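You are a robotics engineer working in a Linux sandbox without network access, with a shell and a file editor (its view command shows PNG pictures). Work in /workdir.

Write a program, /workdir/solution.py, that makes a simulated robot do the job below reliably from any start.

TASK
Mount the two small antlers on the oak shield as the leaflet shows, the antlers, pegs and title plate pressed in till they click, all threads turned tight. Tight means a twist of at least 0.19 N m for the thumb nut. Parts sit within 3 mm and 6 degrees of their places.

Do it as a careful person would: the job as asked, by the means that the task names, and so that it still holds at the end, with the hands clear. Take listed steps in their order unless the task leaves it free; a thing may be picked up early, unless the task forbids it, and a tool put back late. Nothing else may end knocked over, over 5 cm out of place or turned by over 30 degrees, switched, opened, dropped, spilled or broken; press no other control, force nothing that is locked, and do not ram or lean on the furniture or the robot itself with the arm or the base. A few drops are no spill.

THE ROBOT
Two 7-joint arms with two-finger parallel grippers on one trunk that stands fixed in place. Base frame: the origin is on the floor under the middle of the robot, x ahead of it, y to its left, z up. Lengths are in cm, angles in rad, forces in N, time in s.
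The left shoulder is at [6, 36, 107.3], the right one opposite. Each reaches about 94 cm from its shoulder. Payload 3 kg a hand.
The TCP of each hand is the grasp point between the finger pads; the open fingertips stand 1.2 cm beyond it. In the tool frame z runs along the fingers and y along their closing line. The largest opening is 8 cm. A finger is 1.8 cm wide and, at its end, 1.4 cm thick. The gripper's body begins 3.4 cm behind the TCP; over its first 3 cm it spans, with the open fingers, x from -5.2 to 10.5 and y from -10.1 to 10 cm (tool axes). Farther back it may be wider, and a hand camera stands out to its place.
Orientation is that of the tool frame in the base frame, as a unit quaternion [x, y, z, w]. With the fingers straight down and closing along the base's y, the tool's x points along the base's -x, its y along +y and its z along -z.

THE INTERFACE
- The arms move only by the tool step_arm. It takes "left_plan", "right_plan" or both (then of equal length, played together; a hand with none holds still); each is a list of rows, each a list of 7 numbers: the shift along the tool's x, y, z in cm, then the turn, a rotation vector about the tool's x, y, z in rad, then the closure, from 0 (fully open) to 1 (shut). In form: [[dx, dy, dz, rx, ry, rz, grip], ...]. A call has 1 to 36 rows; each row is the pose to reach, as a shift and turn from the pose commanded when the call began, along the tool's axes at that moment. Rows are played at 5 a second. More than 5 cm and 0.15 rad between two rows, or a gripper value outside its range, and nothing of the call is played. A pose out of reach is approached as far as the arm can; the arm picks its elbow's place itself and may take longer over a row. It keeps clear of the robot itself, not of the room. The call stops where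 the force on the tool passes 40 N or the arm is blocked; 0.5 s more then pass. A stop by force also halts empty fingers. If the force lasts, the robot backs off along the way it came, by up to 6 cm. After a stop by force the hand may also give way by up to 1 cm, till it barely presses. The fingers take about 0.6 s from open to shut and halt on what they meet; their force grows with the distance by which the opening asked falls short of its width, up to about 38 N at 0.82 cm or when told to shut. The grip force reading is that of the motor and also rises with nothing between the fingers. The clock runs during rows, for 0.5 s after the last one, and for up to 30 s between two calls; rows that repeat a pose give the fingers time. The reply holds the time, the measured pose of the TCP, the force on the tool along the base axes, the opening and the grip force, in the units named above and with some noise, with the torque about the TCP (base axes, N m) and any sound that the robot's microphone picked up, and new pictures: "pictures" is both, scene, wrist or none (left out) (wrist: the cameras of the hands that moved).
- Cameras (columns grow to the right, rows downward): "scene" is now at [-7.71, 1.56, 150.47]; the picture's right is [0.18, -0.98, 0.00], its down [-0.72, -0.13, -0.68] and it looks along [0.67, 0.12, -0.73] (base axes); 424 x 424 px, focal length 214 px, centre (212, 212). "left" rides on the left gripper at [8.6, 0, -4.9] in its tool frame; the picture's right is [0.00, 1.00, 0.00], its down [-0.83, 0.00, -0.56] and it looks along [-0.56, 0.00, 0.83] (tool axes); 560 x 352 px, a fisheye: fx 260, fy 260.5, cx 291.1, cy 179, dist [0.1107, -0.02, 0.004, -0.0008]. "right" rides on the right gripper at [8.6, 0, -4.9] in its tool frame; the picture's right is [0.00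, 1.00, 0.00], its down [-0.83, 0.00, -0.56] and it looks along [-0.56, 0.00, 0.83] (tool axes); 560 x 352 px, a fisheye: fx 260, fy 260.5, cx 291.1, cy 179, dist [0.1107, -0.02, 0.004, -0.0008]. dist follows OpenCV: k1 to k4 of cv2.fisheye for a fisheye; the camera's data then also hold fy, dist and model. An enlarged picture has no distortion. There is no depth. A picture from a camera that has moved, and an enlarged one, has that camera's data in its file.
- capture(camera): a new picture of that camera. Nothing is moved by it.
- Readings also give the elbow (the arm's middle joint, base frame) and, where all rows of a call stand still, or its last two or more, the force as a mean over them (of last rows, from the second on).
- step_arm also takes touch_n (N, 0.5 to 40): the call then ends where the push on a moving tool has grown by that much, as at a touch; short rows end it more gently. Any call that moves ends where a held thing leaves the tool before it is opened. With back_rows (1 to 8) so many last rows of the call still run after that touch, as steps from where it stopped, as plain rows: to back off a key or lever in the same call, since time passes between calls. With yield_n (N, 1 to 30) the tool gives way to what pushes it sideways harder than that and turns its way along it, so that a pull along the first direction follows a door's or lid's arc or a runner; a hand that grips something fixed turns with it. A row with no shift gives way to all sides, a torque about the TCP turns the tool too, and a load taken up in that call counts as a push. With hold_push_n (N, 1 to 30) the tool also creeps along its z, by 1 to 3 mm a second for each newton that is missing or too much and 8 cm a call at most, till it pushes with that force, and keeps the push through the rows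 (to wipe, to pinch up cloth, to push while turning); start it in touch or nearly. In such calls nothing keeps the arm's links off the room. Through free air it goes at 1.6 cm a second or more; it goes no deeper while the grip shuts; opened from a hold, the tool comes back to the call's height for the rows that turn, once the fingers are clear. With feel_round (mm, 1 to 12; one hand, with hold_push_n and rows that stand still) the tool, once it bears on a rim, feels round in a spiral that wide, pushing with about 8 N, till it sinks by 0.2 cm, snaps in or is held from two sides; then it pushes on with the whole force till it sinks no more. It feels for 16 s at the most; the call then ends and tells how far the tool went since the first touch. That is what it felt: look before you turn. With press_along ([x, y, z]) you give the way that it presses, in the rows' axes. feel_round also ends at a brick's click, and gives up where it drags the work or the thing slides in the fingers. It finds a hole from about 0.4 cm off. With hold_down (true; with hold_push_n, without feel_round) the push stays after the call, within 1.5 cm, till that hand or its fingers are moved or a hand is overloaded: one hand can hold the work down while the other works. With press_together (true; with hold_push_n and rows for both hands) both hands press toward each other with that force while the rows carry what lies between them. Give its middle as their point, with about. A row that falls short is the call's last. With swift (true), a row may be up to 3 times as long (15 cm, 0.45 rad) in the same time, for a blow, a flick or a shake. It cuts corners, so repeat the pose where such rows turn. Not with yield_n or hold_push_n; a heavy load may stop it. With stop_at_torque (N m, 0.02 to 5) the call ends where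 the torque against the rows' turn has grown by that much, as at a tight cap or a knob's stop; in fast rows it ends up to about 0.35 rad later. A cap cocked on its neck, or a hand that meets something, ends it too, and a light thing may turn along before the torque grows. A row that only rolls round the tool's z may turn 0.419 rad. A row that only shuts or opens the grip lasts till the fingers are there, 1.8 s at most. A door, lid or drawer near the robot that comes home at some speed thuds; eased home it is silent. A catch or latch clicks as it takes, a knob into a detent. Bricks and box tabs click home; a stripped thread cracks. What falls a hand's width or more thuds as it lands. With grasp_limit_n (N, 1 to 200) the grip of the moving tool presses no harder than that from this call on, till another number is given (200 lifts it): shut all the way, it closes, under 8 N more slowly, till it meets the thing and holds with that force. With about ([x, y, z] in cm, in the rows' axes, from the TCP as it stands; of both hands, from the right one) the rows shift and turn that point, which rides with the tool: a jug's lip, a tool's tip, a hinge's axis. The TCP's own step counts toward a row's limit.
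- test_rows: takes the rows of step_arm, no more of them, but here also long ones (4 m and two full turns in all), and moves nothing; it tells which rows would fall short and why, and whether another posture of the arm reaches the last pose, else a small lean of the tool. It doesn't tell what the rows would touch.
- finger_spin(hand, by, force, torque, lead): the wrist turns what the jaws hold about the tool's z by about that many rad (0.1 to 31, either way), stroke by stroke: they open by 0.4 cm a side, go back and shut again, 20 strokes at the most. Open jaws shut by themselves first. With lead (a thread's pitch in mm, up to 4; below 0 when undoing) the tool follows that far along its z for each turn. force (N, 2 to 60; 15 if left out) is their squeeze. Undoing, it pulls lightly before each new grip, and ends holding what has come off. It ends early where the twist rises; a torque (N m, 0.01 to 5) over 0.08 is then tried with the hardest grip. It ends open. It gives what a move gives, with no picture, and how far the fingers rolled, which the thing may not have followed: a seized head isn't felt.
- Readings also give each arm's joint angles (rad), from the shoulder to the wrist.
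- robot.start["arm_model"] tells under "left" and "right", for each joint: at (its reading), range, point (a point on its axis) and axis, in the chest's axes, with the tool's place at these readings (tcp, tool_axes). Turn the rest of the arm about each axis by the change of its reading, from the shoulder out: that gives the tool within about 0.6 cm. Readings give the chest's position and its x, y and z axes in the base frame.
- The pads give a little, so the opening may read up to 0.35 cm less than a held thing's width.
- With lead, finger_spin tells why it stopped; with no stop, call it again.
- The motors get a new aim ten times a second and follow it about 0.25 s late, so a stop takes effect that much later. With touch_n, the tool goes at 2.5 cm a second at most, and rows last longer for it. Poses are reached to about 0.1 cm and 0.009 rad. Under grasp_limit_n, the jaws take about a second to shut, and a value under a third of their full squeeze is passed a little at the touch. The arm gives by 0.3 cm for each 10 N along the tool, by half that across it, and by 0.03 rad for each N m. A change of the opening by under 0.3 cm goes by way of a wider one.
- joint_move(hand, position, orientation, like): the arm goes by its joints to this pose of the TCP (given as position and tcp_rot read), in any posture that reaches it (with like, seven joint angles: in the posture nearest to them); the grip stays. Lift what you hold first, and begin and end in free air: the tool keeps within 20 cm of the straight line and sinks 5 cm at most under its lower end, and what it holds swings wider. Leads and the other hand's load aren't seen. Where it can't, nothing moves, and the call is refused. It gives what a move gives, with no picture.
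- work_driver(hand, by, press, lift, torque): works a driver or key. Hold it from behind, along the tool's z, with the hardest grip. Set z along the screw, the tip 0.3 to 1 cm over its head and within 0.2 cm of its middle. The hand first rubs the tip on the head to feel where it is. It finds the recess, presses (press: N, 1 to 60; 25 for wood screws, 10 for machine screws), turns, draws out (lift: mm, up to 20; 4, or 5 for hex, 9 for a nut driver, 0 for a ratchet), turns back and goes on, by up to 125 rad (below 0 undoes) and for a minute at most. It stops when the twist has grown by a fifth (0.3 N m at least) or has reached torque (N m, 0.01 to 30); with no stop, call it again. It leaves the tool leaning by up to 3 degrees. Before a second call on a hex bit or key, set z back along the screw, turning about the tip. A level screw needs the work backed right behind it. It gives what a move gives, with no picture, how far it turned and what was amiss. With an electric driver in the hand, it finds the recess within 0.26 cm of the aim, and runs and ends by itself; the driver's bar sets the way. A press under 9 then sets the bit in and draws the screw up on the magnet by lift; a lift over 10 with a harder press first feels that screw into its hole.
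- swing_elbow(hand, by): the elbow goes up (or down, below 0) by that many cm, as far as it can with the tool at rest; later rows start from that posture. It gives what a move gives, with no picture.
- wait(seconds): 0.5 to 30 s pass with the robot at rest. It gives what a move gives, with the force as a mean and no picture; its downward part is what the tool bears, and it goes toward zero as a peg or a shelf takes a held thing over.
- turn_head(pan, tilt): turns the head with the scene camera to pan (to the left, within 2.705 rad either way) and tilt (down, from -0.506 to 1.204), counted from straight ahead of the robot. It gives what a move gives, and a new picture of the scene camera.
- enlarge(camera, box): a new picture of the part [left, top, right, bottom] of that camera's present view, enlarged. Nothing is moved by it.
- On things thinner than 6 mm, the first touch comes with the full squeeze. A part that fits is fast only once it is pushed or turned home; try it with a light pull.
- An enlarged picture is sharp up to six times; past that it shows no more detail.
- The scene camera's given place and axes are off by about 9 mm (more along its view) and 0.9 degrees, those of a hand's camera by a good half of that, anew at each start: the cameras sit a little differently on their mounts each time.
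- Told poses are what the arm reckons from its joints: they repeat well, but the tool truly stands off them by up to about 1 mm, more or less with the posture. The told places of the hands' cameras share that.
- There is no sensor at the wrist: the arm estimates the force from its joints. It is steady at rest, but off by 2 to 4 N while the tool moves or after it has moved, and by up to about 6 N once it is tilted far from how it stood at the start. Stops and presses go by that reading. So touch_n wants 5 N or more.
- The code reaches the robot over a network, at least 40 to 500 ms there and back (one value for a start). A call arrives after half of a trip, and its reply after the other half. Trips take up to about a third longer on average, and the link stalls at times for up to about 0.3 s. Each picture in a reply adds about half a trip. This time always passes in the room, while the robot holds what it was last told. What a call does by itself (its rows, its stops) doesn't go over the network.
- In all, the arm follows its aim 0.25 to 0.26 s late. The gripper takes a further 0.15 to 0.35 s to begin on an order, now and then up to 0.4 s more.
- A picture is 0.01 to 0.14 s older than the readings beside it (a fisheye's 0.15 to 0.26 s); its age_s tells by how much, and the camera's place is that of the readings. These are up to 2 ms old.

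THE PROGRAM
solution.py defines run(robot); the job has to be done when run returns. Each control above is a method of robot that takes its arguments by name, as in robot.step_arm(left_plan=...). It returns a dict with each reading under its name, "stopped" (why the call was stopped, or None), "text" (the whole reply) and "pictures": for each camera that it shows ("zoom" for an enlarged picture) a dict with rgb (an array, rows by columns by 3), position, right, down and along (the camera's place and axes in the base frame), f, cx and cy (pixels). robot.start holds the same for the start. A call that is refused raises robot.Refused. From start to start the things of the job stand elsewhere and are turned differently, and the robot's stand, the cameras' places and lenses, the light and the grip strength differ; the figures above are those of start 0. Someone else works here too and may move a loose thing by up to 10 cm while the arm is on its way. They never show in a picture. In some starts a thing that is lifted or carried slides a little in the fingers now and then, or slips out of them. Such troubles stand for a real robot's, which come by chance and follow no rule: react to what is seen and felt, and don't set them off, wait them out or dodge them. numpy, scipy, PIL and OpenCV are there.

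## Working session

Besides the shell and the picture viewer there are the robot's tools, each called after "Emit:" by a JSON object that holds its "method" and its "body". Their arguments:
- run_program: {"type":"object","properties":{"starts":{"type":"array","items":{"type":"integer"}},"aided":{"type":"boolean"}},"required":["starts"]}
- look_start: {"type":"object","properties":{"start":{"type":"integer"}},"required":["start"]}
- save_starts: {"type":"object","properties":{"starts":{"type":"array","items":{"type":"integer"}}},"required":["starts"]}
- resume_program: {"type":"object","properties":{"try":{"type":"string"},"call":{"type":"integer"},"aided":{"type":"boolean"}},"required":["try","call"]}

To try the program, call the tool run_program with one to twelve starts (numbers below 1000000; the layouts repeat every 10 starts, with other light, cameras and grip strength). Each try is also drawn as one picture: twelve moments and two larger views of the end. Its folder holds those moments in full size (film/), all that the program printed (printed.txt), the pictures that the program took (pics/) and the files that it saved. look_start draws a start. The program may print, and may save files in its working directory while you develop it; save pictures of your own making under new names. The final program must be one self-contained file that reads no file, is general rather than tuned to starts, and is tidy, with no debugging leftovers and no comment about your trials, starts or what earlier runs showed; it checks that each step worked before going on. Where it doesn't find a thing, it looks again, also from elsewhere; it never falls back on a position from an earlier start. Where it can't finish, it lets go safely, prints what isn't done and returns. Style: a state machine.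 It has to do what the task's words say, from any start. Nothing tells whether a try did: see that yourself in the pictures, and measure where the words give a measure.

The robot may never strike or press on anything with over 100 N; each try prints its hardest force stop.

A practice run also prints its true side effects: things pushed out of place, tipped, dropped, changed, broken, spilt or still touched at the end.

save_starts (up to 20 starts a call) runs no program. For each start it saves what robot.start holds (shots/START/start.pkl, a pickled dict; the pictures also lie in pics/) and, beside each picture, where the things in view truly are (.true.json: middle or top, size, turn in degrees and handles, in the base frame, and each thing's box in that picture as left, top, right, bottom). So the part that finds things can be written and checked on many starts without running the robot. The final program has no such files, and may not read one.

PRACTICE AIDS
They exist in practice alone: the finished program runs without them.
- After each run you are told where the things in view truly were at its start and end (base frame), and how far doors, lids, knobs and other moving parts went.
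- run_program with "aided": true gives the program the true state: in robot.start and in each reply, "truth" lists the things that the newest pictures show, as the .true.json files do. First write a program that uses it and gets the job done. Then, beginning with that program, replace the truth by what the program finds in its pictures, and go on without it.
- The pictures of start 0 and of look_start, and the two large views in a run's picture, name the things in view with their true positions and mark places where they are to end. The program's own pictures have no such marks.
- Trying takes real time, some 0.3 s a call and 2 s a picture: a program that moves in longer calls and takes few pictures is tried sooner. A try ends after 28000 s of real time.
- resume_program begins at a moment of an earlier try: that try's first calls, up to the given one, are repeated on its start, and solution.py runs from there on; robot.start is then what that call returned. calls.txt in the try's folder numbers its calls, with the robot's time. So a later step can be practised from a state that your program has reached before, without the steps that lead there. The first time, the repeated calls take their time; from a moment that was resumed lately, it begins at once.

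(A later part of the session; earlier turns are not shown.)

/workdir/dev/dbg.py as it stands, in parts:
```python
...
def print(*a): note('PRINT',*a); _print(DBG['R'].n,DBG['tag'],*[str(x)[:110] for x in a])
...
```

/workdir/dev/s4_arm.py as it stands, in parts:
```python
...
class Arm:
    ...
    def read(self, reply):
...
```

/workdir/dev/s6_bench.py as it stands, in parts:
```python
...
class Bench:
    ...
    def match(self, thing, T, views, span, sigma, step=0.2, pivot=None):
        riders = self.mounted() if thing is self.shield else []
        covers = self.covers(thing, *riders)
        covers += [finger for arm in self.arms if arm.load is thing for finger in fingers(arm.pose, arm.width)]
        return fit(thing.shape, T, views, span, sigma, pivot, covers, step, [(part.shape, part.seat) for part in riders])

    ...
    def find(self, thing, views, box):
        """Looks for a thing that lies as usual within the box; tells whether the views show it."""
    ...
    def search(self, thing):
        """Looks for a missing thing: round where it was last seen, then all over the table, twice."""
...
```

```bash
cd /workdir; ls runs | tail -20; ls runs/032_start53; ls dev
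```

```text
027_start32
027_start33
027_start34
028_start34
029_start40
029_start42
029_start43
029_start45
029_start46
029_start49
030_start34
031_start35
031_start36
031_start37
031_start38
031_start39
032_start50
032_start51
032_start52
032_start53
calls.txt
film
film.png
joints.txt
log.pkl
pics
printed.txt
snap.pkl
solution.py
trace.txt
ba1.py
ba2.out
ba2.pkl
ba2.py
ba2s.out
ba2s.pkl
basin_f.pkl
basin_t.pkl
c1.py
c2.py
c3.py
c4.py
cal13.pkl
cal7.pkl
cal7.py
cal7b.py
cal7c.py
col.pkl
dbg.py
ds.py
e1.py
e10.py
e11.py
e12.py
e2.py
e3.py
e4.py
e5.py
e6.py
e7.py
e8.py
e9.py
ed.py
gt.pkl
gt.py
lg.py
lib0.py
lm.py
lz.py
m1.py
m2.py
m3.py
m4.py
m5.py
m6.py
m7.py
m8.py
maps.py
mk.py
mk.sh
mont.py
off.py
p1.py
p2.py
p3.py
p4.py
p5.py
pr.py
s1_base.py
s2_shapes.py
s2b_kit.py
s3_vision.py
s3b_scan.py
s4_arm.py
s5_plan.py
s6_bench.py
s7_job.py
t1.py
t10.py
t11.py
t12.py
t13.py
t14.py
t15.py
t16.py
t17.py
t18.py
t19.py
t2.py
t20.py
t21.py
t22.py
t23.py
t24.py
t25.py
t26.py
t27.py
t28.py
t29.py
t3.py
t30.py
t31.py
t32.py
t33.py
t34.py
t35.py
t36.py
t37.py
t38.py
t4.py
t5.py
t6.py
t7.py
t8.py
t9.py
ten.pkl
text.pkl
two.sh
u1.py
u2.py
u3.py
u4.py
u5.py
u6.py
u7.py
x1.py
x2.py
x3.py
x4.py
x5.py
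x6.py
x7.py
x8.py
xlib.py
```

```bash
cd /workdir/runs; awk '$1>=520 && $1<=570' 032_start53/trace.txt | grep -v multi | cut -c1-210 | head -70; cat 032_start53/printed.txt | head -30
```

```text
 520     l {} [70.94 15.   86.99] w 3.03 F [-1.8 -1.   0. ] Tz -0.04 stops so far: 2, the hardest at 40 N
 520 PRINT insert: INJECTED drop 7 at [71. 15. 82.]
 520 == peg.recover tries 1 t 1423.3
 521     l {'grasp_limit_n': 200.0} [70.98 15.03 86.98] w 4.4 F [-1.2  0.3  0.8] Tz -0.03 stops so far: 2, the hardest at 40 N
 522     l {} [71.06 14.96 95.96] w 4.4 F [-1.3 -0.7  0.7] Tz 0.01 stops so far: 2, the hardest at 40 N
 522 == peg.choose tries 1 t 1427.4
 523     l {} [67.57 10.65 90.76] w 7.99 F [-0.9 -0.2  0.6] Tz 0.07 stops so far: 2, the hardest at 40 N
 525     l {} [68.46 19.89 90.73] w 7.99 F [-0.6 -0.6  1.6] Tz 0.0 stops so far: 2, the hardest at 40 N
 527     l {} [76.45 15.11 90.86] w 7.99 F [-0.9 -0.2  1.1] Tz 0.0 stops so far: 2, the hardest at 40 N
 529     l {} [74.09 13.41 85.74] w 7.99 F [ 0.1 -0.7  1.4] Tz -0.09 stops so far: 2, the hardest at 40 N
 530     l {} [73.43 12.87 84.42] w 7.99 F [-0.8 -0.5  1.2] Tz -0.18 stops so far: 2, the hardest at 40 N
 532     l {} [74.95 13.66 84.41] w 7.99 F [-1.2 -1.1  1.3] Tz 0.11 stops so far: 2, the hardest at 40 N
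 534     l {} [74.75 12.55 84.41] w 7.99 F [-1.  -1.2  0.7] Tz 0.03 stops so far: 2, the hardest at 40 N
 535     l {} [74.5  11.67 84.38] w 7.99 F [-2.  -1.   1.6] Tz -0.01 stops so far: 2, the hardest at 40 N
 536    plan left 6.4 w 2.35 at [73.76 10.06 74.95] G [0.1 0.  5. ] [-1.  0. -0.]  spot [65.1  15.2  74.81] 49.3 s
 536 == peg.pick tries 1 t None
 537     l {} [74.7  14.18 84.46] w 3.48 F [-1.  -1.5  0.4] Tz -0.18 stops so far: 2, the hardest at 40 N
 538       fit peg m0.83 s1.00 d [ 0.   -0.01  0.  ] [-0.2  0.   0.5] err [-0.07  0.11  0.1 ] tilt 85.2/86
 539     l {'touch_n': 8} [74.81 14.61 78.9 ] w 3.48 F [-0.7 -1.5  1.3] Tz -0.03 stops so far: 2, the hardest at 40 N
 540       fit peg m0.70 s1.00 d [ 0.01 -0.02  0.01] [-0.3  0.1 -0.5] err [-0.06  0.09  0.11] tilt 85.5/86
 541     l {'touch_n': 8} [74.96 14.9  75.38] w 3.48 F [-0.8 -0.1  1.6] Tz -0.12 stops so far: 2, the hardest at 40 N
 542       fit peg m0.61 s1.00 d [0.01 0.03 0.02] [-0.5  0.1  0.2] err [-0.05  0.12  0.13] tilt 86.0/86
 542       fit peg m0.61 s1.00 d [0.01 0.03 0.02] [-0.5  0.1  0.2] err [-0.05  0.12  0.13] tilt 86.0/86
 543     l {} [74.67 14.16 84.46] w 3.48 F [-0.8 -0.6  1.3] Tz -0.03 stops so far: 2, the hardest at 40 N
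 543 == peg.choose tries 2 t 1490.3
 544     l {} [71.01  8.49 90.76] w 7.99 F [-1.1 -0.8  0.6] Tz -0.06 stops so far: 2, the hardest at 40 N
 546     l {} [72.02 17.77 90.77] w 7.99 F [-0.8  0.4  0. ] Tz 0.0 stops so far: 2, the hardest at 40 N
 548     l {} [79.89 12.92 90.82] w 7.99 F [-1.  -0.1  1.6] Tz -0.23 stops so far: 2, the hardest at 40 N
 550     l {} [74.81 12.91 85.64] w 7.99 F [-0.3 -0.8  1.2] Tz 0.06 stops so far: 2, the hardest at 40 N
 551     l {} [73.4  12.79 84.43] w 7.99 F [-0.7 -0.9  0.7] Tz -0.11 stops so far: 2, the hardest at 40 N
 553     l {} [74.97 13.67 84.35] w 7.99 F [-1.1 -1.3  1.1] Tz 0.08 stops so far: 2, the hardest at 40 N
 555     l {} [74.63 12.48 84.34] w 7.99 F [ 0.  -0.6  1.1] Tz 0.04 stops so far: 2, the hardest at 40 N
 556     l {} [74.56 11.81 84.37] w 7.99 F [-0.5 -0.3  1.8] Tz 0.07 stops so far: 2, the hardest at 40 N
 557    plan left 6.7 w 2.35 at [73.77 10.03 74.95] G [0.4 0.  5. ] [-1.  0. -0.]  spot [62.6  15.2  74.81] 47.1 s
 557 == peg.pick tries 2 t None
 558     l {} [74.05 14.23 84.67] w 3.44 F [-1.7 -0.8  1.1] Tz -0.06 stops so far: 2, the hardest at 40 N
 559       fit peg m0.80 s1.00 d [ 0.01  0.03 -0.  ] [-0.2  0.1  0.2] err [-0.06  0.12  0.1 ] tilt 85.2/86
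 560     l {'touch_n': 8} [74.57 14.63 79.26] w 3.44 F [-1.6  0.5  2.2] Tz 0.0 stops so far: 2, the hardest at 40 N
 561       fit peg m0.77 s1.00 d [-0.01 -0.01  0.01] [-0.2  0.1  0.1] err [-0.07  0.11  0.1 ] tilt 85.4/86
 562     l {'touch_n': 8} [74.81 14.92 75.68] w 3.44 F [-0.8 -0.7  1. ] Tz 0.14 stops so far: 2, the hardest at 40 N
 563     l {'touch_n': 8} [74.9  14.86 75.67] w 3.44 F [-0.3 -1.1  2.4] Tz 0.05 stops so far: 2, the hardest at 40 N
 564       fit peg m0.58 s1.00 d [ 0.01 -0.01  0.02] [-0.4  0.1 -0.4] err [-0.07  0.1   0.12] tilt 85.9/86
 564       fit peg m0.58 s1.00 d [ 0.01 -0.01  0.02] [-0.4  0.1 -0.4] err [-0.07  0.1   0.12] tilt 85.9/86
 565     l {} [74.02 14.3  84.72] w 3.44 F [-1.6 -0.2  1.5] Tz -0.08 stops so far: 2, the hardest at 40 N
 565 == peg.choose tries 3 t 1550.1
 566     l {} [71.    8.55 90.8 ] w 7.96 F [-1.2  0.4  1.6] Tz -0.13 stops so far: 2, the hardest at 40 N
 568     l {} [72.01 17.71 90.71] w 7.96 F [-1.9 -1.   1. ] Tz -0.07 stops so far: 2, the hardest at 40 N
 570     l {} [79.87 12.93 90.75] w 7.96 F [-0.5  0.5  1.2] Tz 0.15 stops so far: 2, the hardest at 40 N
51 pad.insert insert: INJECTED drop 11 at [71. 39. 82.]
124 cover.insert insert: INJECTED drop 9 at [73. 43. 83.]
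238 nut.insert insert: INJECTED drop 9 at [76.  9. 83.]
340 plate.set_down set_down: INJECTED drop 10 at [89. 20. 83.]
520 peg.insert insert: INJECTED drop 7 at [71. 15. 82.]
609 peg.insert insert: it found no way there; nothing moved
612 peg.insert insert: it found no way there; nothing moved
614 peg.set_down set_down: it found no way there; nothing moved
616 peg.set_down set_down: it found no way there; nothing moved
618 peg.set_down set_down: it found no way there; nothing moved
620 peg.set_down set_down: it found no way there; nothing moved
622 peg.set_down set_down: it found no way there; nothing moved
624 peg.set_down set_down: it found no way there; nothing moved
626 peg.set_down set_down: it found no way there; nothing moved
628 peg.set_down set_down: it found no way there; nothing moved
630 peg.set_down set_down: it found no way there; nothing moved
632 peg.set_down set_down: it found no way there; nothing moved
634 peg.set_down set_down: it found no way there; nothing moved
636 peg.set_down set_down: it found no way there; nothing moved
638 peg.set_down set_down: it found no way there; nothing moved
640 peg.set_down set_down: it found no way there; nothing moved
640 peg.finish not mounted: peg, forked antler, three-point antler
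real 1945 pics 206
```

```bash
cd /workdir/runs; awk '$1>=455 && $1<=510' 032_start50/trace.txt | grep -v multi | cut -c1-210 | head -60; cat 032_start50/printed.txt | head -20
```

```text
 455       fit shield m0.94 s1.00 d [-0.06  0.06 -0.  ] [-0.   0.1 -0.1] err [-0.09 -0.05 -0.  ] tilt 0.1/0
 455       fit peg m0.84 s0.60 d [ 0.04 -0.03 -0.04] [0.7 0.7 0. ] err [-0.1  -0.02  0.01] tilt 1.0/1
 455       fit peg m0.75 s0.60 d [-0.01  0.02 -0.36] [-0.4 -0.2 -0. ] err [-0.16  0.04  0.29] tilt 0.4/1
 455 == peg.done tries 0 t None
 455 == peg.choose tries 0 t None
 455    plan left 1.2 w 2.35 at [ 76.8  -10.3   74.04] G [0.03 0.   5.09] [-0.34  0.   -0.94]  spot None 0.9 s
 455 == peg.pick tries 0 t None
 457       fit peg m0.90 s1.00 d [-0.05  0.03  0.  ] [-0.2  0.  -0. ] err [-0.06  0.03 -0.01] tilt 0.3/0
 457       fit three-point antler m0.97 s0.57 d [-0.07  0.07 -0.  ] [ 0.1 -0.1 -0.1] 
 458     l {'touch_n': 8} [75.73 -9.57 82.36] w 3.5 F [-2.9 -1.4  2.7] Tz 0.1 
 459       fit peg m0.94 s1.00 d [ 0.04 -0.05  0.  ] [ 0.1 -0.   0. ] err [-0.02 -0.02 -0.  ] tilt 0.2/0
 460     l {'touch_n': 8} [ 76.74 -10.33  79.09] w 3.5 F [-1.5  0.3  2. ] Tz 0.2 
 461       fit peg m0.89 s1.00 d [-0.02  0.02  0.01] [-0.1  0.  -0. ] err [-0.04  0.    0.01] tilt 0.3/0
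 462     l {'grasp_limit_n': 200} [ 76.74 -10.33  79.09] w 2.22 F [-1.8  0.2  1.5] Tz 0.19 
 462 == peg.insert tries 0 t 1462.7
 464       fit peg m0.82 s0.83 d [-0.06 -0.03  0.04] [-0.3  0.1  0. ] err [-0.03 -0.    0.07] tilt 0.1/1
 464       fit shield m0.82 s0.86 d [0.01 0.05 0.02] [ 0.1  0.2 -0.5] err [-0.09 -0.01  0.02] tilt 0.2/0
 467     l {'touch_n': 6} [77.19 26.2  80.28] w 2.21 F [ 0.3  0.3 -0.8] Tz 0.07 stopped in row 8 (left hand): TOUCH
 468       fit peg m0.83 s0.71 d [0.02 0.03 0.01] [-0.1 -0.1 -0. ] err [-0.04  0.01  0.06] tilt 0.2/1
 468       fit shield m0.79 s0.67 d [ 0.02 -0.03  0.02] [0.  0.1 0.1] err [-0.08 -0.03  0.02] tilt 0.1/0
 468 == peg.push_home tries 0 t None
 469     l {'hold_push_n': 10} [77.22 26.21 80.22] w 2.21 F [-3.  -1.2  9.9] Tz 0.01 
 470     l {'hold_push_n': 16} [77.26 26.22 79.78] w 2.22 F [-6.8 -2.2 15.4] Tz -0.03 heard: snap
 470 == peg.release tries 0 t 1481.7
 471     l {'grasp_limit_n': 200.0} [77.26 26.22 79.77] w 3.61 F [-1.3 -2.7 -0.7] Tz -0.06 
 472 == peg.check tries 0 t 1486.9
 473       fit shield m0.86 s0.86 d [-0.02  0.    0.03] [0.1 0.2 0.1] err [-0.11 -0.02  0.03] tilt 0.2/0
 473       fit peg m0.89 s0.63 d [ 0.01  0.01 -0.05] [-0.1  0.1  0. ] err [-0.14  0.01  0.  ] tilt 0.2/1
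 473       fit peg m0.90 s0.63 d [ 0.03  0.05 -0.56] [-1.   0.4 -0. ] err [-0.13  0.06  0.09] tilt 1.1/1
 473 == peg.done tries 0 t None
 473 == forked.choose tries 0 t None
 473    plan left 1.9 w 2.12 at [86.64 59.59 75.74] G [-0.61  0.65  3.24] [-0.11  0.44 -0.89]  spot None 1.3 s
 473 == forked.pick tries 0 t None
 475       fit forked antler m0.89 s1.00 d [-0.02 -0.   -0.01] [0.3 0.2 0.3] 
 476     l {'touch_n': 8} [85.8  55.67 80.71] w 3.22 F [0.1 1.7 2.3] Tz -0.06 
 477       fit forked antler m0.94 s0.95 d [-0.05  0.02 -0.02] [ 0.   0.  -0.1] 
 478     l {'touch_n': 8} [86.9  56.92 77.73] w 3.22 F [-0.8 -1.2  2.6] Tz 0.19 
 479       fit forked antler m0.95 s0.78 d [ 0.09 -0.03 -0.  ] [-0.5 -0.6 -0.4] 
 480     l {'touch_n': 8} [86.97 56.97 77.54] w 3.22 F [-0.6  0.9  2. ] Tz 0.06 
 481     l {'grasp_limit_n': 200} [87.04 56.95 77.71] w 2.18 F [1.6 1.6 4.4] Tz 0.03 
 481 == forked.insert tries 0 t 1505.2
 482     l {} [84.01 52.75 86.55] w 2.96 F [-1.9  0.4  0.8] Tz -0.01 heard: thud
 482 PRINT insert: INJECTED drop 6 at [84. 56. 85.]
 482 == forked.recover tries 1 t 1508.0
 483     l {'grasp_limit_n': 200.0} [84.01 52.77 86.56] w 4.36 F [-1.   0.1  0.3] Tz 0.07 
 484 == forked.choose tries 1 t 1512.7
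 499 == forked.drag tries 2 t None
 500     l {'grasp_limit_n': 200.0} [91.52 52.14 89.4 ] w 0.0 F [-2.3 -1.1  2.9] Tz 0.01 
 503     l {'touch_n': 5} [91.35 63.81 78.56] w 0.0 F [-2.2  2.1  1.9] Tz -0.06 
 504     l {'hold_push_n': 4.0} [91.05 63.7  78.2 ] w 0.0 F [-2.4  2.   3.5] Tz -0.09 left hand out of reach, approached as far as the arm can: row 6 (row 6: joint 2 at its end (1 is at the shoulder); short by 
 505     l {} [91.26 63.67 78.98] w 0.0 F [-2.   0.4  2.3] Tz -0.14 left hand out of reach, approached as far as the arm can: row 1 (row 1: joint 2 at its end (1 is at the shoulder); short by 1.7 cm and 0.0 rad
 505 == forked.choose tries 2 t 1608.2
 506     l {} [91.42 63.82 79.99] w 7.98 F [-2.7  0.6  2.3] Tz 0.03 left hand out of reach, approached as far as the arm can: row 1 (row 1: joint 2 at its end (1 is at the shoulder); short by 3.2 cm and 0.0 rad
 506 PRINT choose: row 1 steps farther than a row can; nothing moved
 506 == forked.recover tries 3 t 1610.1
 507     l {'grasp_limit_n': 200.0} [91.43 63.79 79.96] w 7.98 F [-1.   0.   1.9] Tz 0.08 
 508     l {} [91.42 63.82 80.06] w 7.98 F [-0.1 -0.5  0.7] Tz 0.12 left hand out of reach, approached as far as the arm can: row 1 (row 1: joint 2 at its end (1 is at the shoulder); short by 1.0 cm and 0.0 rad
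 508 == forked.choose tries 3 t 1613.2
 509     l {} [91.69 63.83 81.12] w 7.98 F [-2.2  1.1  2.6] Tz -0.16 left hand out of reach, approached as far as the arm can: row 1 (row 1: joint 2 at its end (1 is at the shoulder); short by 2.4 cm and 0.0 ra
 509 PRINT choose: row 1 steps farther than a row can; nothing moved
52 pad.insert insert: stopped in row 10 (left hand): the held thing left the tool; the commanded pose is now the measured on
124 cover.insert insert: INJECTED drop 6 at [69. 52. 83.]
150 cover.insert insert: stopped in row 13 (left hand): the held thing left the tool; the commanded pose is now the measured on
274 nut.insert insert: stopped in row 14 (left hand): the held thing left the tool; the commanded pose is now the measured on
355 collar.insert insert: INJECTED drop 11 at [64.  9. 83.]
482 forked.insert insert: INJECTED drop 6 at [84. 56. 85.]
506 forked.choose choose: row 1 steps farther than a row can; nothing moved
509 forked.choose choose: row 1 steps farther than a row can; nothing moved
512 forked.choose choose: row 1 steps farther than a row can; nothing moved
515 forked.choose choose: row 1 steps farther than a row can; nothing moved
518 forked.choose choose: row 1 steps farther than a row can; nothing moved
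521 forked.choose choose: row 1 steps farther than a row can; nothing moved
524 forked.choose choose: row 1 steps farther than a row can; nothing moved
527 forked.choose choose: row 1 steps farther than a row can; nothing moved
530 forked.choose choose: row 1 steps farther than a row can; nothing moved
533 forked.choose choose: row 1 steps farther than a row can; nothing moved
536 forked.choose choose: row 1 steps farther than a row can; nothing moved
539 forked.choose choose: row 1 steps farther than a row can; nothing moved
542 forked.choose choose: row 1 steps farther than a row can; nothing moved
545 forked.choose choose: row 1 steps farther than a row can; nothing moved
```

```bash
cd /workdir/runs; awk '$1>=585 && $1<=616' 032_start53/joints.txt | cut -c1-140; echo; awk '$1>=498 && $1<=510' 032_start50/joints.txt | cut -c1-140; echo; grep -l "found no way" */printed.txt; echo; cat 0{29,30,31,32}*/joints.txt | grep joint_move | cut -c1-140 | head -40
```

```text
586 peg.pick step_arm l [ 0.6   1.06 -0.39  1.32  0.34  0.9   1.51] [74.98 14.88 75.47]
587 peg.set_down step_arm l [ 0.31  0.65  0.02  1.77 -0.04  0.8  -0.65] [67.04 14.99 83.04]
588 peg.set_down step_arm l [-0.08  0.67  0.43  2.   -0.38  0.65 -2.52] [60.05 15.27 77.74]
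590 peg.set_down step_arm l [-0.05  0.7   0.4   1.98 -0.36  0.66 -2.55] [59.94 15.17 76.41]
591 peg.set_down step_arm l [-0.05  0.7   0.4   1.98 -0.36  0.66 -2.55] [59.92 15.13 76.3 ]
592 peg.set_down step_arm l [-0.04  0.72  0.4   1.97 -0.37  0.65 -2.55] [59.98 15.21 75.61]
593 peg.set_down step_arm l [-0.04  0.72  0.4   1.97 -0.37  0.65 -2.55] [59.98 15.21 75.61]
594 peg.set_down step_arm l [-0.11  0.56  0.48  1.97 -0.29  0.81 -2.6 ] [61.16 15.19 84.55]
596 peg.pick step_arm l [ 0.59  0.38 -0.2   2.3  -2.28  0.26 -0.48] [53.75 15.08 82.33]
597 peg.pick step_arm l [ 0.47 -0.43 -0.35  2.81 -0.33  0.57 -0.47] [45.12 30.06 98.13]
598 peg.pick step_arm l [ 0.28 -0.56 -0.28  2.7  -0.17  0.99  0.14] [ 42.05  35.92 103.24]
599 peg.pick step_arm l [ 0.43  0.07 -0.25  2.57 -1.54  0.08 -0.55] [50.48 20.94 89.72]
600 peg.pick step_arm l [ 0.56  0.37 -0.17  2.31 -2.27  0.28 -0.48] [53.8  15.   82.45]
602 peg.pick step_arm l [ 0.49  0.55 -0.12  2.15 -2.37  0.28 -0.4 ] [57.4  15.19 78.15]
604 peg.pick step_arm l [ 0.47  0.65 -0.12  2.05 -2.36  0.27 -0.41] [59.55 15.06 75.53]
606 peg.pick step_arm l [ 0.47  0.65 -0.12  2.05 -2.36  0.27 -0.41] [59.54 15.06 75.51]
607 peg.insert step_arm l [-1.    0.74  0.97  2.15 -2.46  0.09  1.21] [62.36 27.66 88.  ]
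608 peg.insert step_arm l [-1.11  1.05  0.99  2.11 -2.51  0.17  1.34] [62.77 29.6  82.12]
609 peg.insert step_arm l [-2.13  0.92  2.2   2.65 -0.74  1.24  0.61] [ 41.94  36.   103.31]
611 peg.insert step_arm l [-1.22  1.19  1.06  2.15 -2.35  0.27  1.04] [62.84 29.62 82.28]
612 peg.insert step_arm l [-2.15  0.88  2.23  2.65 -0.71  1.22  0.58] [ 41.99  35.99 103.29]
613 peg.set_down step_arm l [-1.52  1.22  1.05  2.3  -2.26  0.21  0.74] [57.51 37.77 81.87]
614 peg.set_down step_arm l [-2.19  0.86  2.25  2.67 -0.68  1.2   0.55] [ 41.87  36.01 103.3 ]
615 peg.set_down step_arm l [-1.5   1.19  1.04  2.29 -2.31  0.2   0.83] [57.37 37.92 81.82]
616 peg.set_down step_arm l [-2.21  0.84  2.27  2.66 -0.67  1.18  0.54] [ 42.    36.1  103.29]

498 forked.choose step_arm l [ 0.08  1.1  -0.41  1.08  0.56  0.44  1.41] [91.52 52.13 89.39]
500 forked.drag step_arm l [ 0.08  1.1  -0.41  1.08  0.56  0.44  1.41] [91.52 52.14 89.4 ]
501 forked.drag step_arm l [-0.18  1.11 -0.13  1.09 -0.16  0.22 -0.44] [91.5  57.93 88.81]
502 forked.drag step_arm l [-0.37  1.47  0.02  0.66 -0.86  0.18 -2.2 ] [91.27 63.81 80.24]
503 forked.drag step_arm l [-0.36  1.62  0.07  0.44 -0.74  0.25 -2.37] [91.35 63.81 78.56]
504 forked.drag step_arm l [-0.36  1.72  0.14  0.28 -0.72  0.3  -2.46] [91.05 63.7  78.2 ]
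505 forked.drag step_arm l [-0.37  1.72  0.26  0.27 -0.87  0.33 -2.44] [91.26 63.67 78.98]
506 forked.choose step_arm l [-0.37  1.73  0.29  0.24 -0.85  0.35 -2.48] [91.42 63.82 79.99]
507 forked.recover step_arm l [-0.37  1.73  0.29  0.24 -0.85  0.35 -2.48] [91.43 63.79 79.96]
508 forked.recover step_arm l [-0.37  1.73  0.29  0.23 -0.85  0.35 -2.49] [91.42 63.82 80.06]
509 forked.choose step_arm l [-0.35  1.72  0.18  0.22 -0.69  0.36 -2.53] [91.69 63.83 81.12]
510 forked.recover step_arm l [-0.35  1.72  0.18  0.22 -0.69  0.36 -2.53] [91.7  63.84 81.17]

032_start51/printed.txt
032_start53/printed.txt

450 three-.insert joint_move r [-0.01 -0.55  0.01  2.71 -0.01  0.98  0.01] [ 41.95 -36.01 103.57]
599 three-.finish joint_move l [ 0.   -0.54 -0.    2.71  0.    0.98 -0.  ] [ 41.92  35.96 103.26]
421 three-.insert joint_move r [-0.   -0.55  0.    2.7   0.    0.99 -0.  ] [ 41.95 -36.07 103.6 ]
765 block.finish joint_move l [ 0.   -0.55  0.    2.71 -0.    0.97  0.  ] [ 42.    35.95 103.22]
737 forked.set_down joint_move r [ 0.   -0.55 -0.01  2.7   0.    0.98 -0.02] [ 42.05 -36.13 103.5 ]
783 forked.set_down joint_move l [-0.01 -0.54  0.01  2.7   0.    0.99  0.  ] [ 41.97  36.05 103.4 ]
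1074 three-.choose joint_move r [ 0.   -0.55  0.    2.71 -0.    0.98  0.  ] [ 41.95 -35.96 103.47]
1160 three-.set_down joint_move r [-0.   -0.55  0.    2.7   0.01  0.99 -0.01] [ 41.92 -35.95 103.48]
429 plate.set_down joint_move l [-0.   -0.54  0.    2.71  0.    0.98 -0.  ] [ 42.07  35.98 103.29]
646 peg.finish joint_move l [ 0.   -0.54  0.    2.71 -0.01  0.98 -0.  ] [ 41.97  35.98 103.3 ]cat: '029*/joints.txt': No such file or directory
```

```bash
cd /workdir/runs; cat > /tmp/js.py <<'E'
import glob,re,numpy as np
for d in sorted(glob.glob('/workdir/runs/03[12]*/joints.txt')):
    J=[];N=[]
    for l in open(d):
        m=re.findall(r'\[([^\]]*)\]',l)
        if len(m)<2: continue
        J.append([float(v) for v in m[0].split()]);N.append(l.split()[0]+l.split()[1][:10]+l.split()[3])
    J=np.array(J)
    print(d[14:25],len(J),'j3>0.9',(abs(J[:,2])>0.9).sum(),'j5>2',(abs(J[:,4])>2).sum(),'j5>2.6',(abs(J[:,4])>2.6).sum(),'j1max',abs(J[:,0]).max().round(2),'j3max',abs(J[:,2]).max().round(2),'j4min',J[:,3].min(),'j4<.6',(J[:,3]<0.6).sum(),'j2max',J[:,1].max(), 'j6',J[:,5].min(),J[:,5].max())
E
python3 /tmp/js.py
```

```text
031_start35 393 j3>0.9 19 j5>2 0 j5>2.6 0 j1max 2.44 j3max 2.42 j4min 0.46 j4<.6 1 j2max 1.36 j6 0.32 1.66
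031_start36 293 j3>0.9 12 j5>2 0 j5>2.6 0 j1max 1.13 j3max 1.3 j4min 0.76 j4<.6 0 j2max 1.38 j6 0.3 1.29
031_start37 245 j3>0.9 8 j5>2 0 j5>2.6 0 j1max 1.09 j3max 1.04 j4min 0.79 j4<.6 0 j2max 1.45 j6 0.3 1.43
031_start38 292 j3>0.9 4 j5>2 0 j5>2.6 0 j1max 2.37 j3max 2.4 j4min 0.74 j4<.6 0 j2max 1.47 j6 -0.08 1.76
031_start39 292 j3>0.9 5 j5>2 0 j5>2.6 0 j1max 1.09 j3max 1.06 j4min 0.47 j4<.6 1 j2max 1.35 j6 0.26 1.82
032_start50 389 j3>0.9 47 j5>2 0 j5>2.6 0 j1max 1.01 j3max 1.35 j4min 0.1 j4<.6 58 j2max 1.73 j6 0.18 1.43
032_start51 482 j3>0.9 188 j5>2 3 j5>2.6 0 j1max 2.37 j3max 2.55 j4min 0.83 j4<.6 0 j2max 1.28 j6 0.29 2.0
032_start52 728 j3>0.9 141 j5>2 4 j5>2.6 0 j1max 2.86 j3max 2.83 j4min 0.72 j4<.6 0 j2max 1.44 j6 -0.57 1.87
032_start53 438 j3>0.9 49 j5>2 22 j5>2.6 0 j1max 2.47 j3max 2.53 j4min 0.65 j4<.6 0 j2max 1.68 j6 -0.37 1.82
```

```bash
cd /workdir/runs; cat > /tmp/fs.py <<'E'
import glob,re,collections
C=collections.Counter(); 
for d in sorted(glob.glob('/workdir/runs/02[4-9]*/trace.txt')+glob.glob('/workdir/runs/03*/trace.txt')):
    st=''
    L=open(d).read().split('\n')
    for i,l in enumerate(L):
        m=re.match(r'\s*(\d+) == (\S+)',l)
        if m:
            st=m.group(2)
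            if st.endswith('.insert'): C[st]+=1
        if 'feel_round' in l:
            C[st+' feel']+=1
            if st[:3] in('for','thr','blo'):
                nxt=[x for x in L[i+1:i+8] if 'fit '+st[:3] in x][:1]
                print(d[14:25],l[:5],st[:3],l[l.find('Tz')+8:][:110],'|',nxt[0][nxt[0].find(' m0'):][:62] if nxt else '')
print(sorted(C.items()))
E
python3 /tmp/fs.py; grep -n "block" /workdir/dev/s2b_kit.py | head; grep -n "^AREA\|^STUDS\|^BOSSES\|^TENON\|^THREAD\|^FACE" /workdir/dev/s*.py
```

```text
025_start21  141  for the left tool went since the first touch: [-0.14, 0.06, 0.02] | stopped in row 3 (left hand): it sank and bear |  m0.79 s0.15 d [-0.01  0.06 -0.12] [-0.7  0.6  0.4] 
027_start31  763  thr the left tool went since the first touch: [-0.23, -0.08, -1.97] | heard: snap | stopped in row 3 (left hand):  |  m0.92 s0.72 d [ 0.11 -0.05 -0.14] [1.1 1.1 0.6] 
027_start33  103  blo  the left tool went since the first touch: [-0.1, 0.29, -4.53] | stopped in row 3 (left hand): it sank and bea |  m0.81 s0.20 d [-0.05 -0.22  0.08] [-0.   0.3 -0.1] err [-0.03
031_start36  404  for he left tool went since the first touch: [-0.05, 0.06, -0.09] | heard: snap | stopped in row 3 (left hand): it |  m0.88 s0.55 d [-0.07  0.15 -0.08] [-1.1 -0.4  0.7] 
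031_start36  437  thr the left tool went since the first touch: [0.03, 0.01, -0.07] | heard: snap | stopped in row 3 (left hand): it |  m0.93 s0.72 d [ 0.01 -0.06 -0.14] [ 0.5  0.3 -0.2] 
031_start38  362  for the left tool went since the first touch: [-0.03, 0.03, -1.8] | heard: snap | stopped in row 3 (left hand): it |  m0.81 s0.59 d [ 0.03 -0.02 -0.07] [-0.2  0.2 -0.4] 
032_start51  273  blo  the left tool went since the first touch: [-0.03, 0.03, -4.12] | stopped in row 3 (left hand): it sank and be |  m0.91 s0.47 d [0.02 0.02 0.03] [-1.9  0.6  0.5] err [ 0.11 -0
032_start51  312  blo the left tool went since the first touch: [0.03, 0.08, -0.64] | stopped in row 3 (left hand): it sank and bear |  m0.79 s0.63 d [-0.04 -0.04  0.03] [-4.7  1.3  0.1] err [ 0.09
032_start52  840  thr the left tool went since the first touch: [0.31, 0.15, -0.51] | stopped in row 3 (left hand): it sank and bear |  m0.38 s0.56 d [ 0.09  0.03 -0.46] [1.2 4.3 0.5] 
032_start52  881  thr the left tool went since the first touch: [0.84, 0.25, -1.43] | stopped in row 3 (left hand): it sank and bear |  m0.16 s0.24 d [ 0.01  0.01 -0.08] [ 1.1  0.3 -0. ] 
[('block.insert', 30), ('block.insert feel', 3), ('collar.insert', 25), ('collar.insert feel', 6), ('cover.insert', 16), ('forked.insert', 17), ('forked.insert feel', 3), ('nut.insert', 42), ('nut.insert feel', 38), ('pad.insert', 32), ('pad.insert feel', 2), ('peg.insert', 36), ('peg.insert feel', 17), ('plate.insert', 10), ('plate.insert feel', 9), ('three-.insert', 10), ('three-.insert feel', 4), ('washer.insert', 27), ('washer.insert feel', 4)]
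28:GRAIN = np.array([      # how the walnut's streaks at the block's +x end differ from those at its -x end, every 2 mm
62:def make_block():
182:    'block': make_block(), 'washer': make_ring('steel', 1.25, 0.335, 0.4),
/workdir/dev/s2b_kit.py:4:FACE = 2.0
/workdir/dev/s2b_kit.py:5:STUDS = [(-6.2, 6.3), (6.2, 6.3)]
/workdir/dev/s2b_kit.py:7:THREAD = 0.6        # how far a nut has to be screwed down
/workdir/dev/s2b_kit.py:10:BOSSES = [(-2.25, 0.0), (2.25, 0.0)]
/workdir/dev/s2b_kit.py:19:TENON = (0.48, 1.85)
/workdir/dev/s3b_scan.py:5:AREA = np.array([[48.0, -36.0], [108.0, 80.0]])     # the corners of the place where things are looked for
```

```bash
cd /workdir/runs; cat > /tmp/bs.py <<'E'
import glob,re,collections
for d in sorted(glob.glob('/workdir/runs/029*/trace.txt')+glob.glob('/workdir/runs/03*/trace.txt')):
    st='';out=[]
    L=open(d).read().split('\n')
    for i,l in enumerate(L):
        m=re.match(r'\s*(\d+) == (\S+)',l)
        if m: st=m.group(2)
        if st in('block.insert','pad.insert') and "'touch_n': 6" in l:
            k=st.split('.')[0]
            nxt=[x for x in L[i+1:i+4] if 'fit '+k in x][:1]
            z=re.search(r'\} \[(.*?)\]',l).group(1).split()[2]
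            out.append(k[0]+z[:4]+('T' if 'TOUCH' in l else '')+':'+(nxt[0].split('tilt')[-1].strip() if nxt else ''))
    print(d[14:25],' '.join(out))
E
python3 /tmp/bs.py
```

```text
029_start40 p81.3:3.1/7 p81.4:0.5/0 p80.5T:0.2/0 p77.4:0.2/0 b82.5:0.2/0 b79.T:0.2/0
029_start42 p81.3:0.2/0 p77.3:0.1/0 b81.7:0.3/0 b78.1:0.2/0
029_start43 p81.4:0.1/0 p80.6T:0.8/0 p77.4:0.8/0 b81.7:0.2/0 b78.2:0.7/0
029_start45 p81.3:0.4/1 p80.6T:0.7/0 p80.6T:0.7/0 p80.6T:0.7/0 p81.3:0.3/1 p77.4:0.4/1 b82.4:0.2/0 b81.7T:0.2/0 b79.:0.2/0
029_start46 p81.4:0.1/0 p80.6T:0.3/0 p80.6T:0.3/0 p80.5T:0.3/0 p82.1T:0.6/1 b82.5:0.1/1 b81.7T:1.4/1 b81.5T:1.4/1 b79.1:1.4/1
029_start49 p81.4:0.5/1 p77.3:0.6/1 b82.6:0.2/0 b79.0:0.3/0
030_start34 
031_start35 p81.2:0.5/0 p77.3:0.5/0 b82.4:0.3/0 b78.9:0.3/0
031_start36 p81.3:0.6/1 p77.3:0.3/0 b82.4:0.2/0 b78.9:0.2/0
031_start37 p81.3:0.0/1 p77.3:0.1/1 b81.7:0.6/0 b78.2:0.3/0
031_start38 p81.2:0.3/1 p77.3:0.6/1 b82.0:0.8/1 b78.6:0.5/1
031_start39 p81.4:0.5/1 p77.2:0.9/0 b82.6:0.4/1 b79.:0.6/1
032_start50 p81.3:0.1/0 p77.3T:0.7/1 b82.5:0.2/0 b78.9T:0.3/0
032_start51 p81.2:0.3/0 p77.4:0.4/0 b82.6T:0.2/0 b82.5T:7.3/8
032_start52 p82.4T:0.2/0 b82.5:0.3/0 b79.1T:0.1/0
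032_start53 p81.3:0.2/0 p77.3:0.4/0 b82.0:0.5/1 b78.4:0.4/0
```

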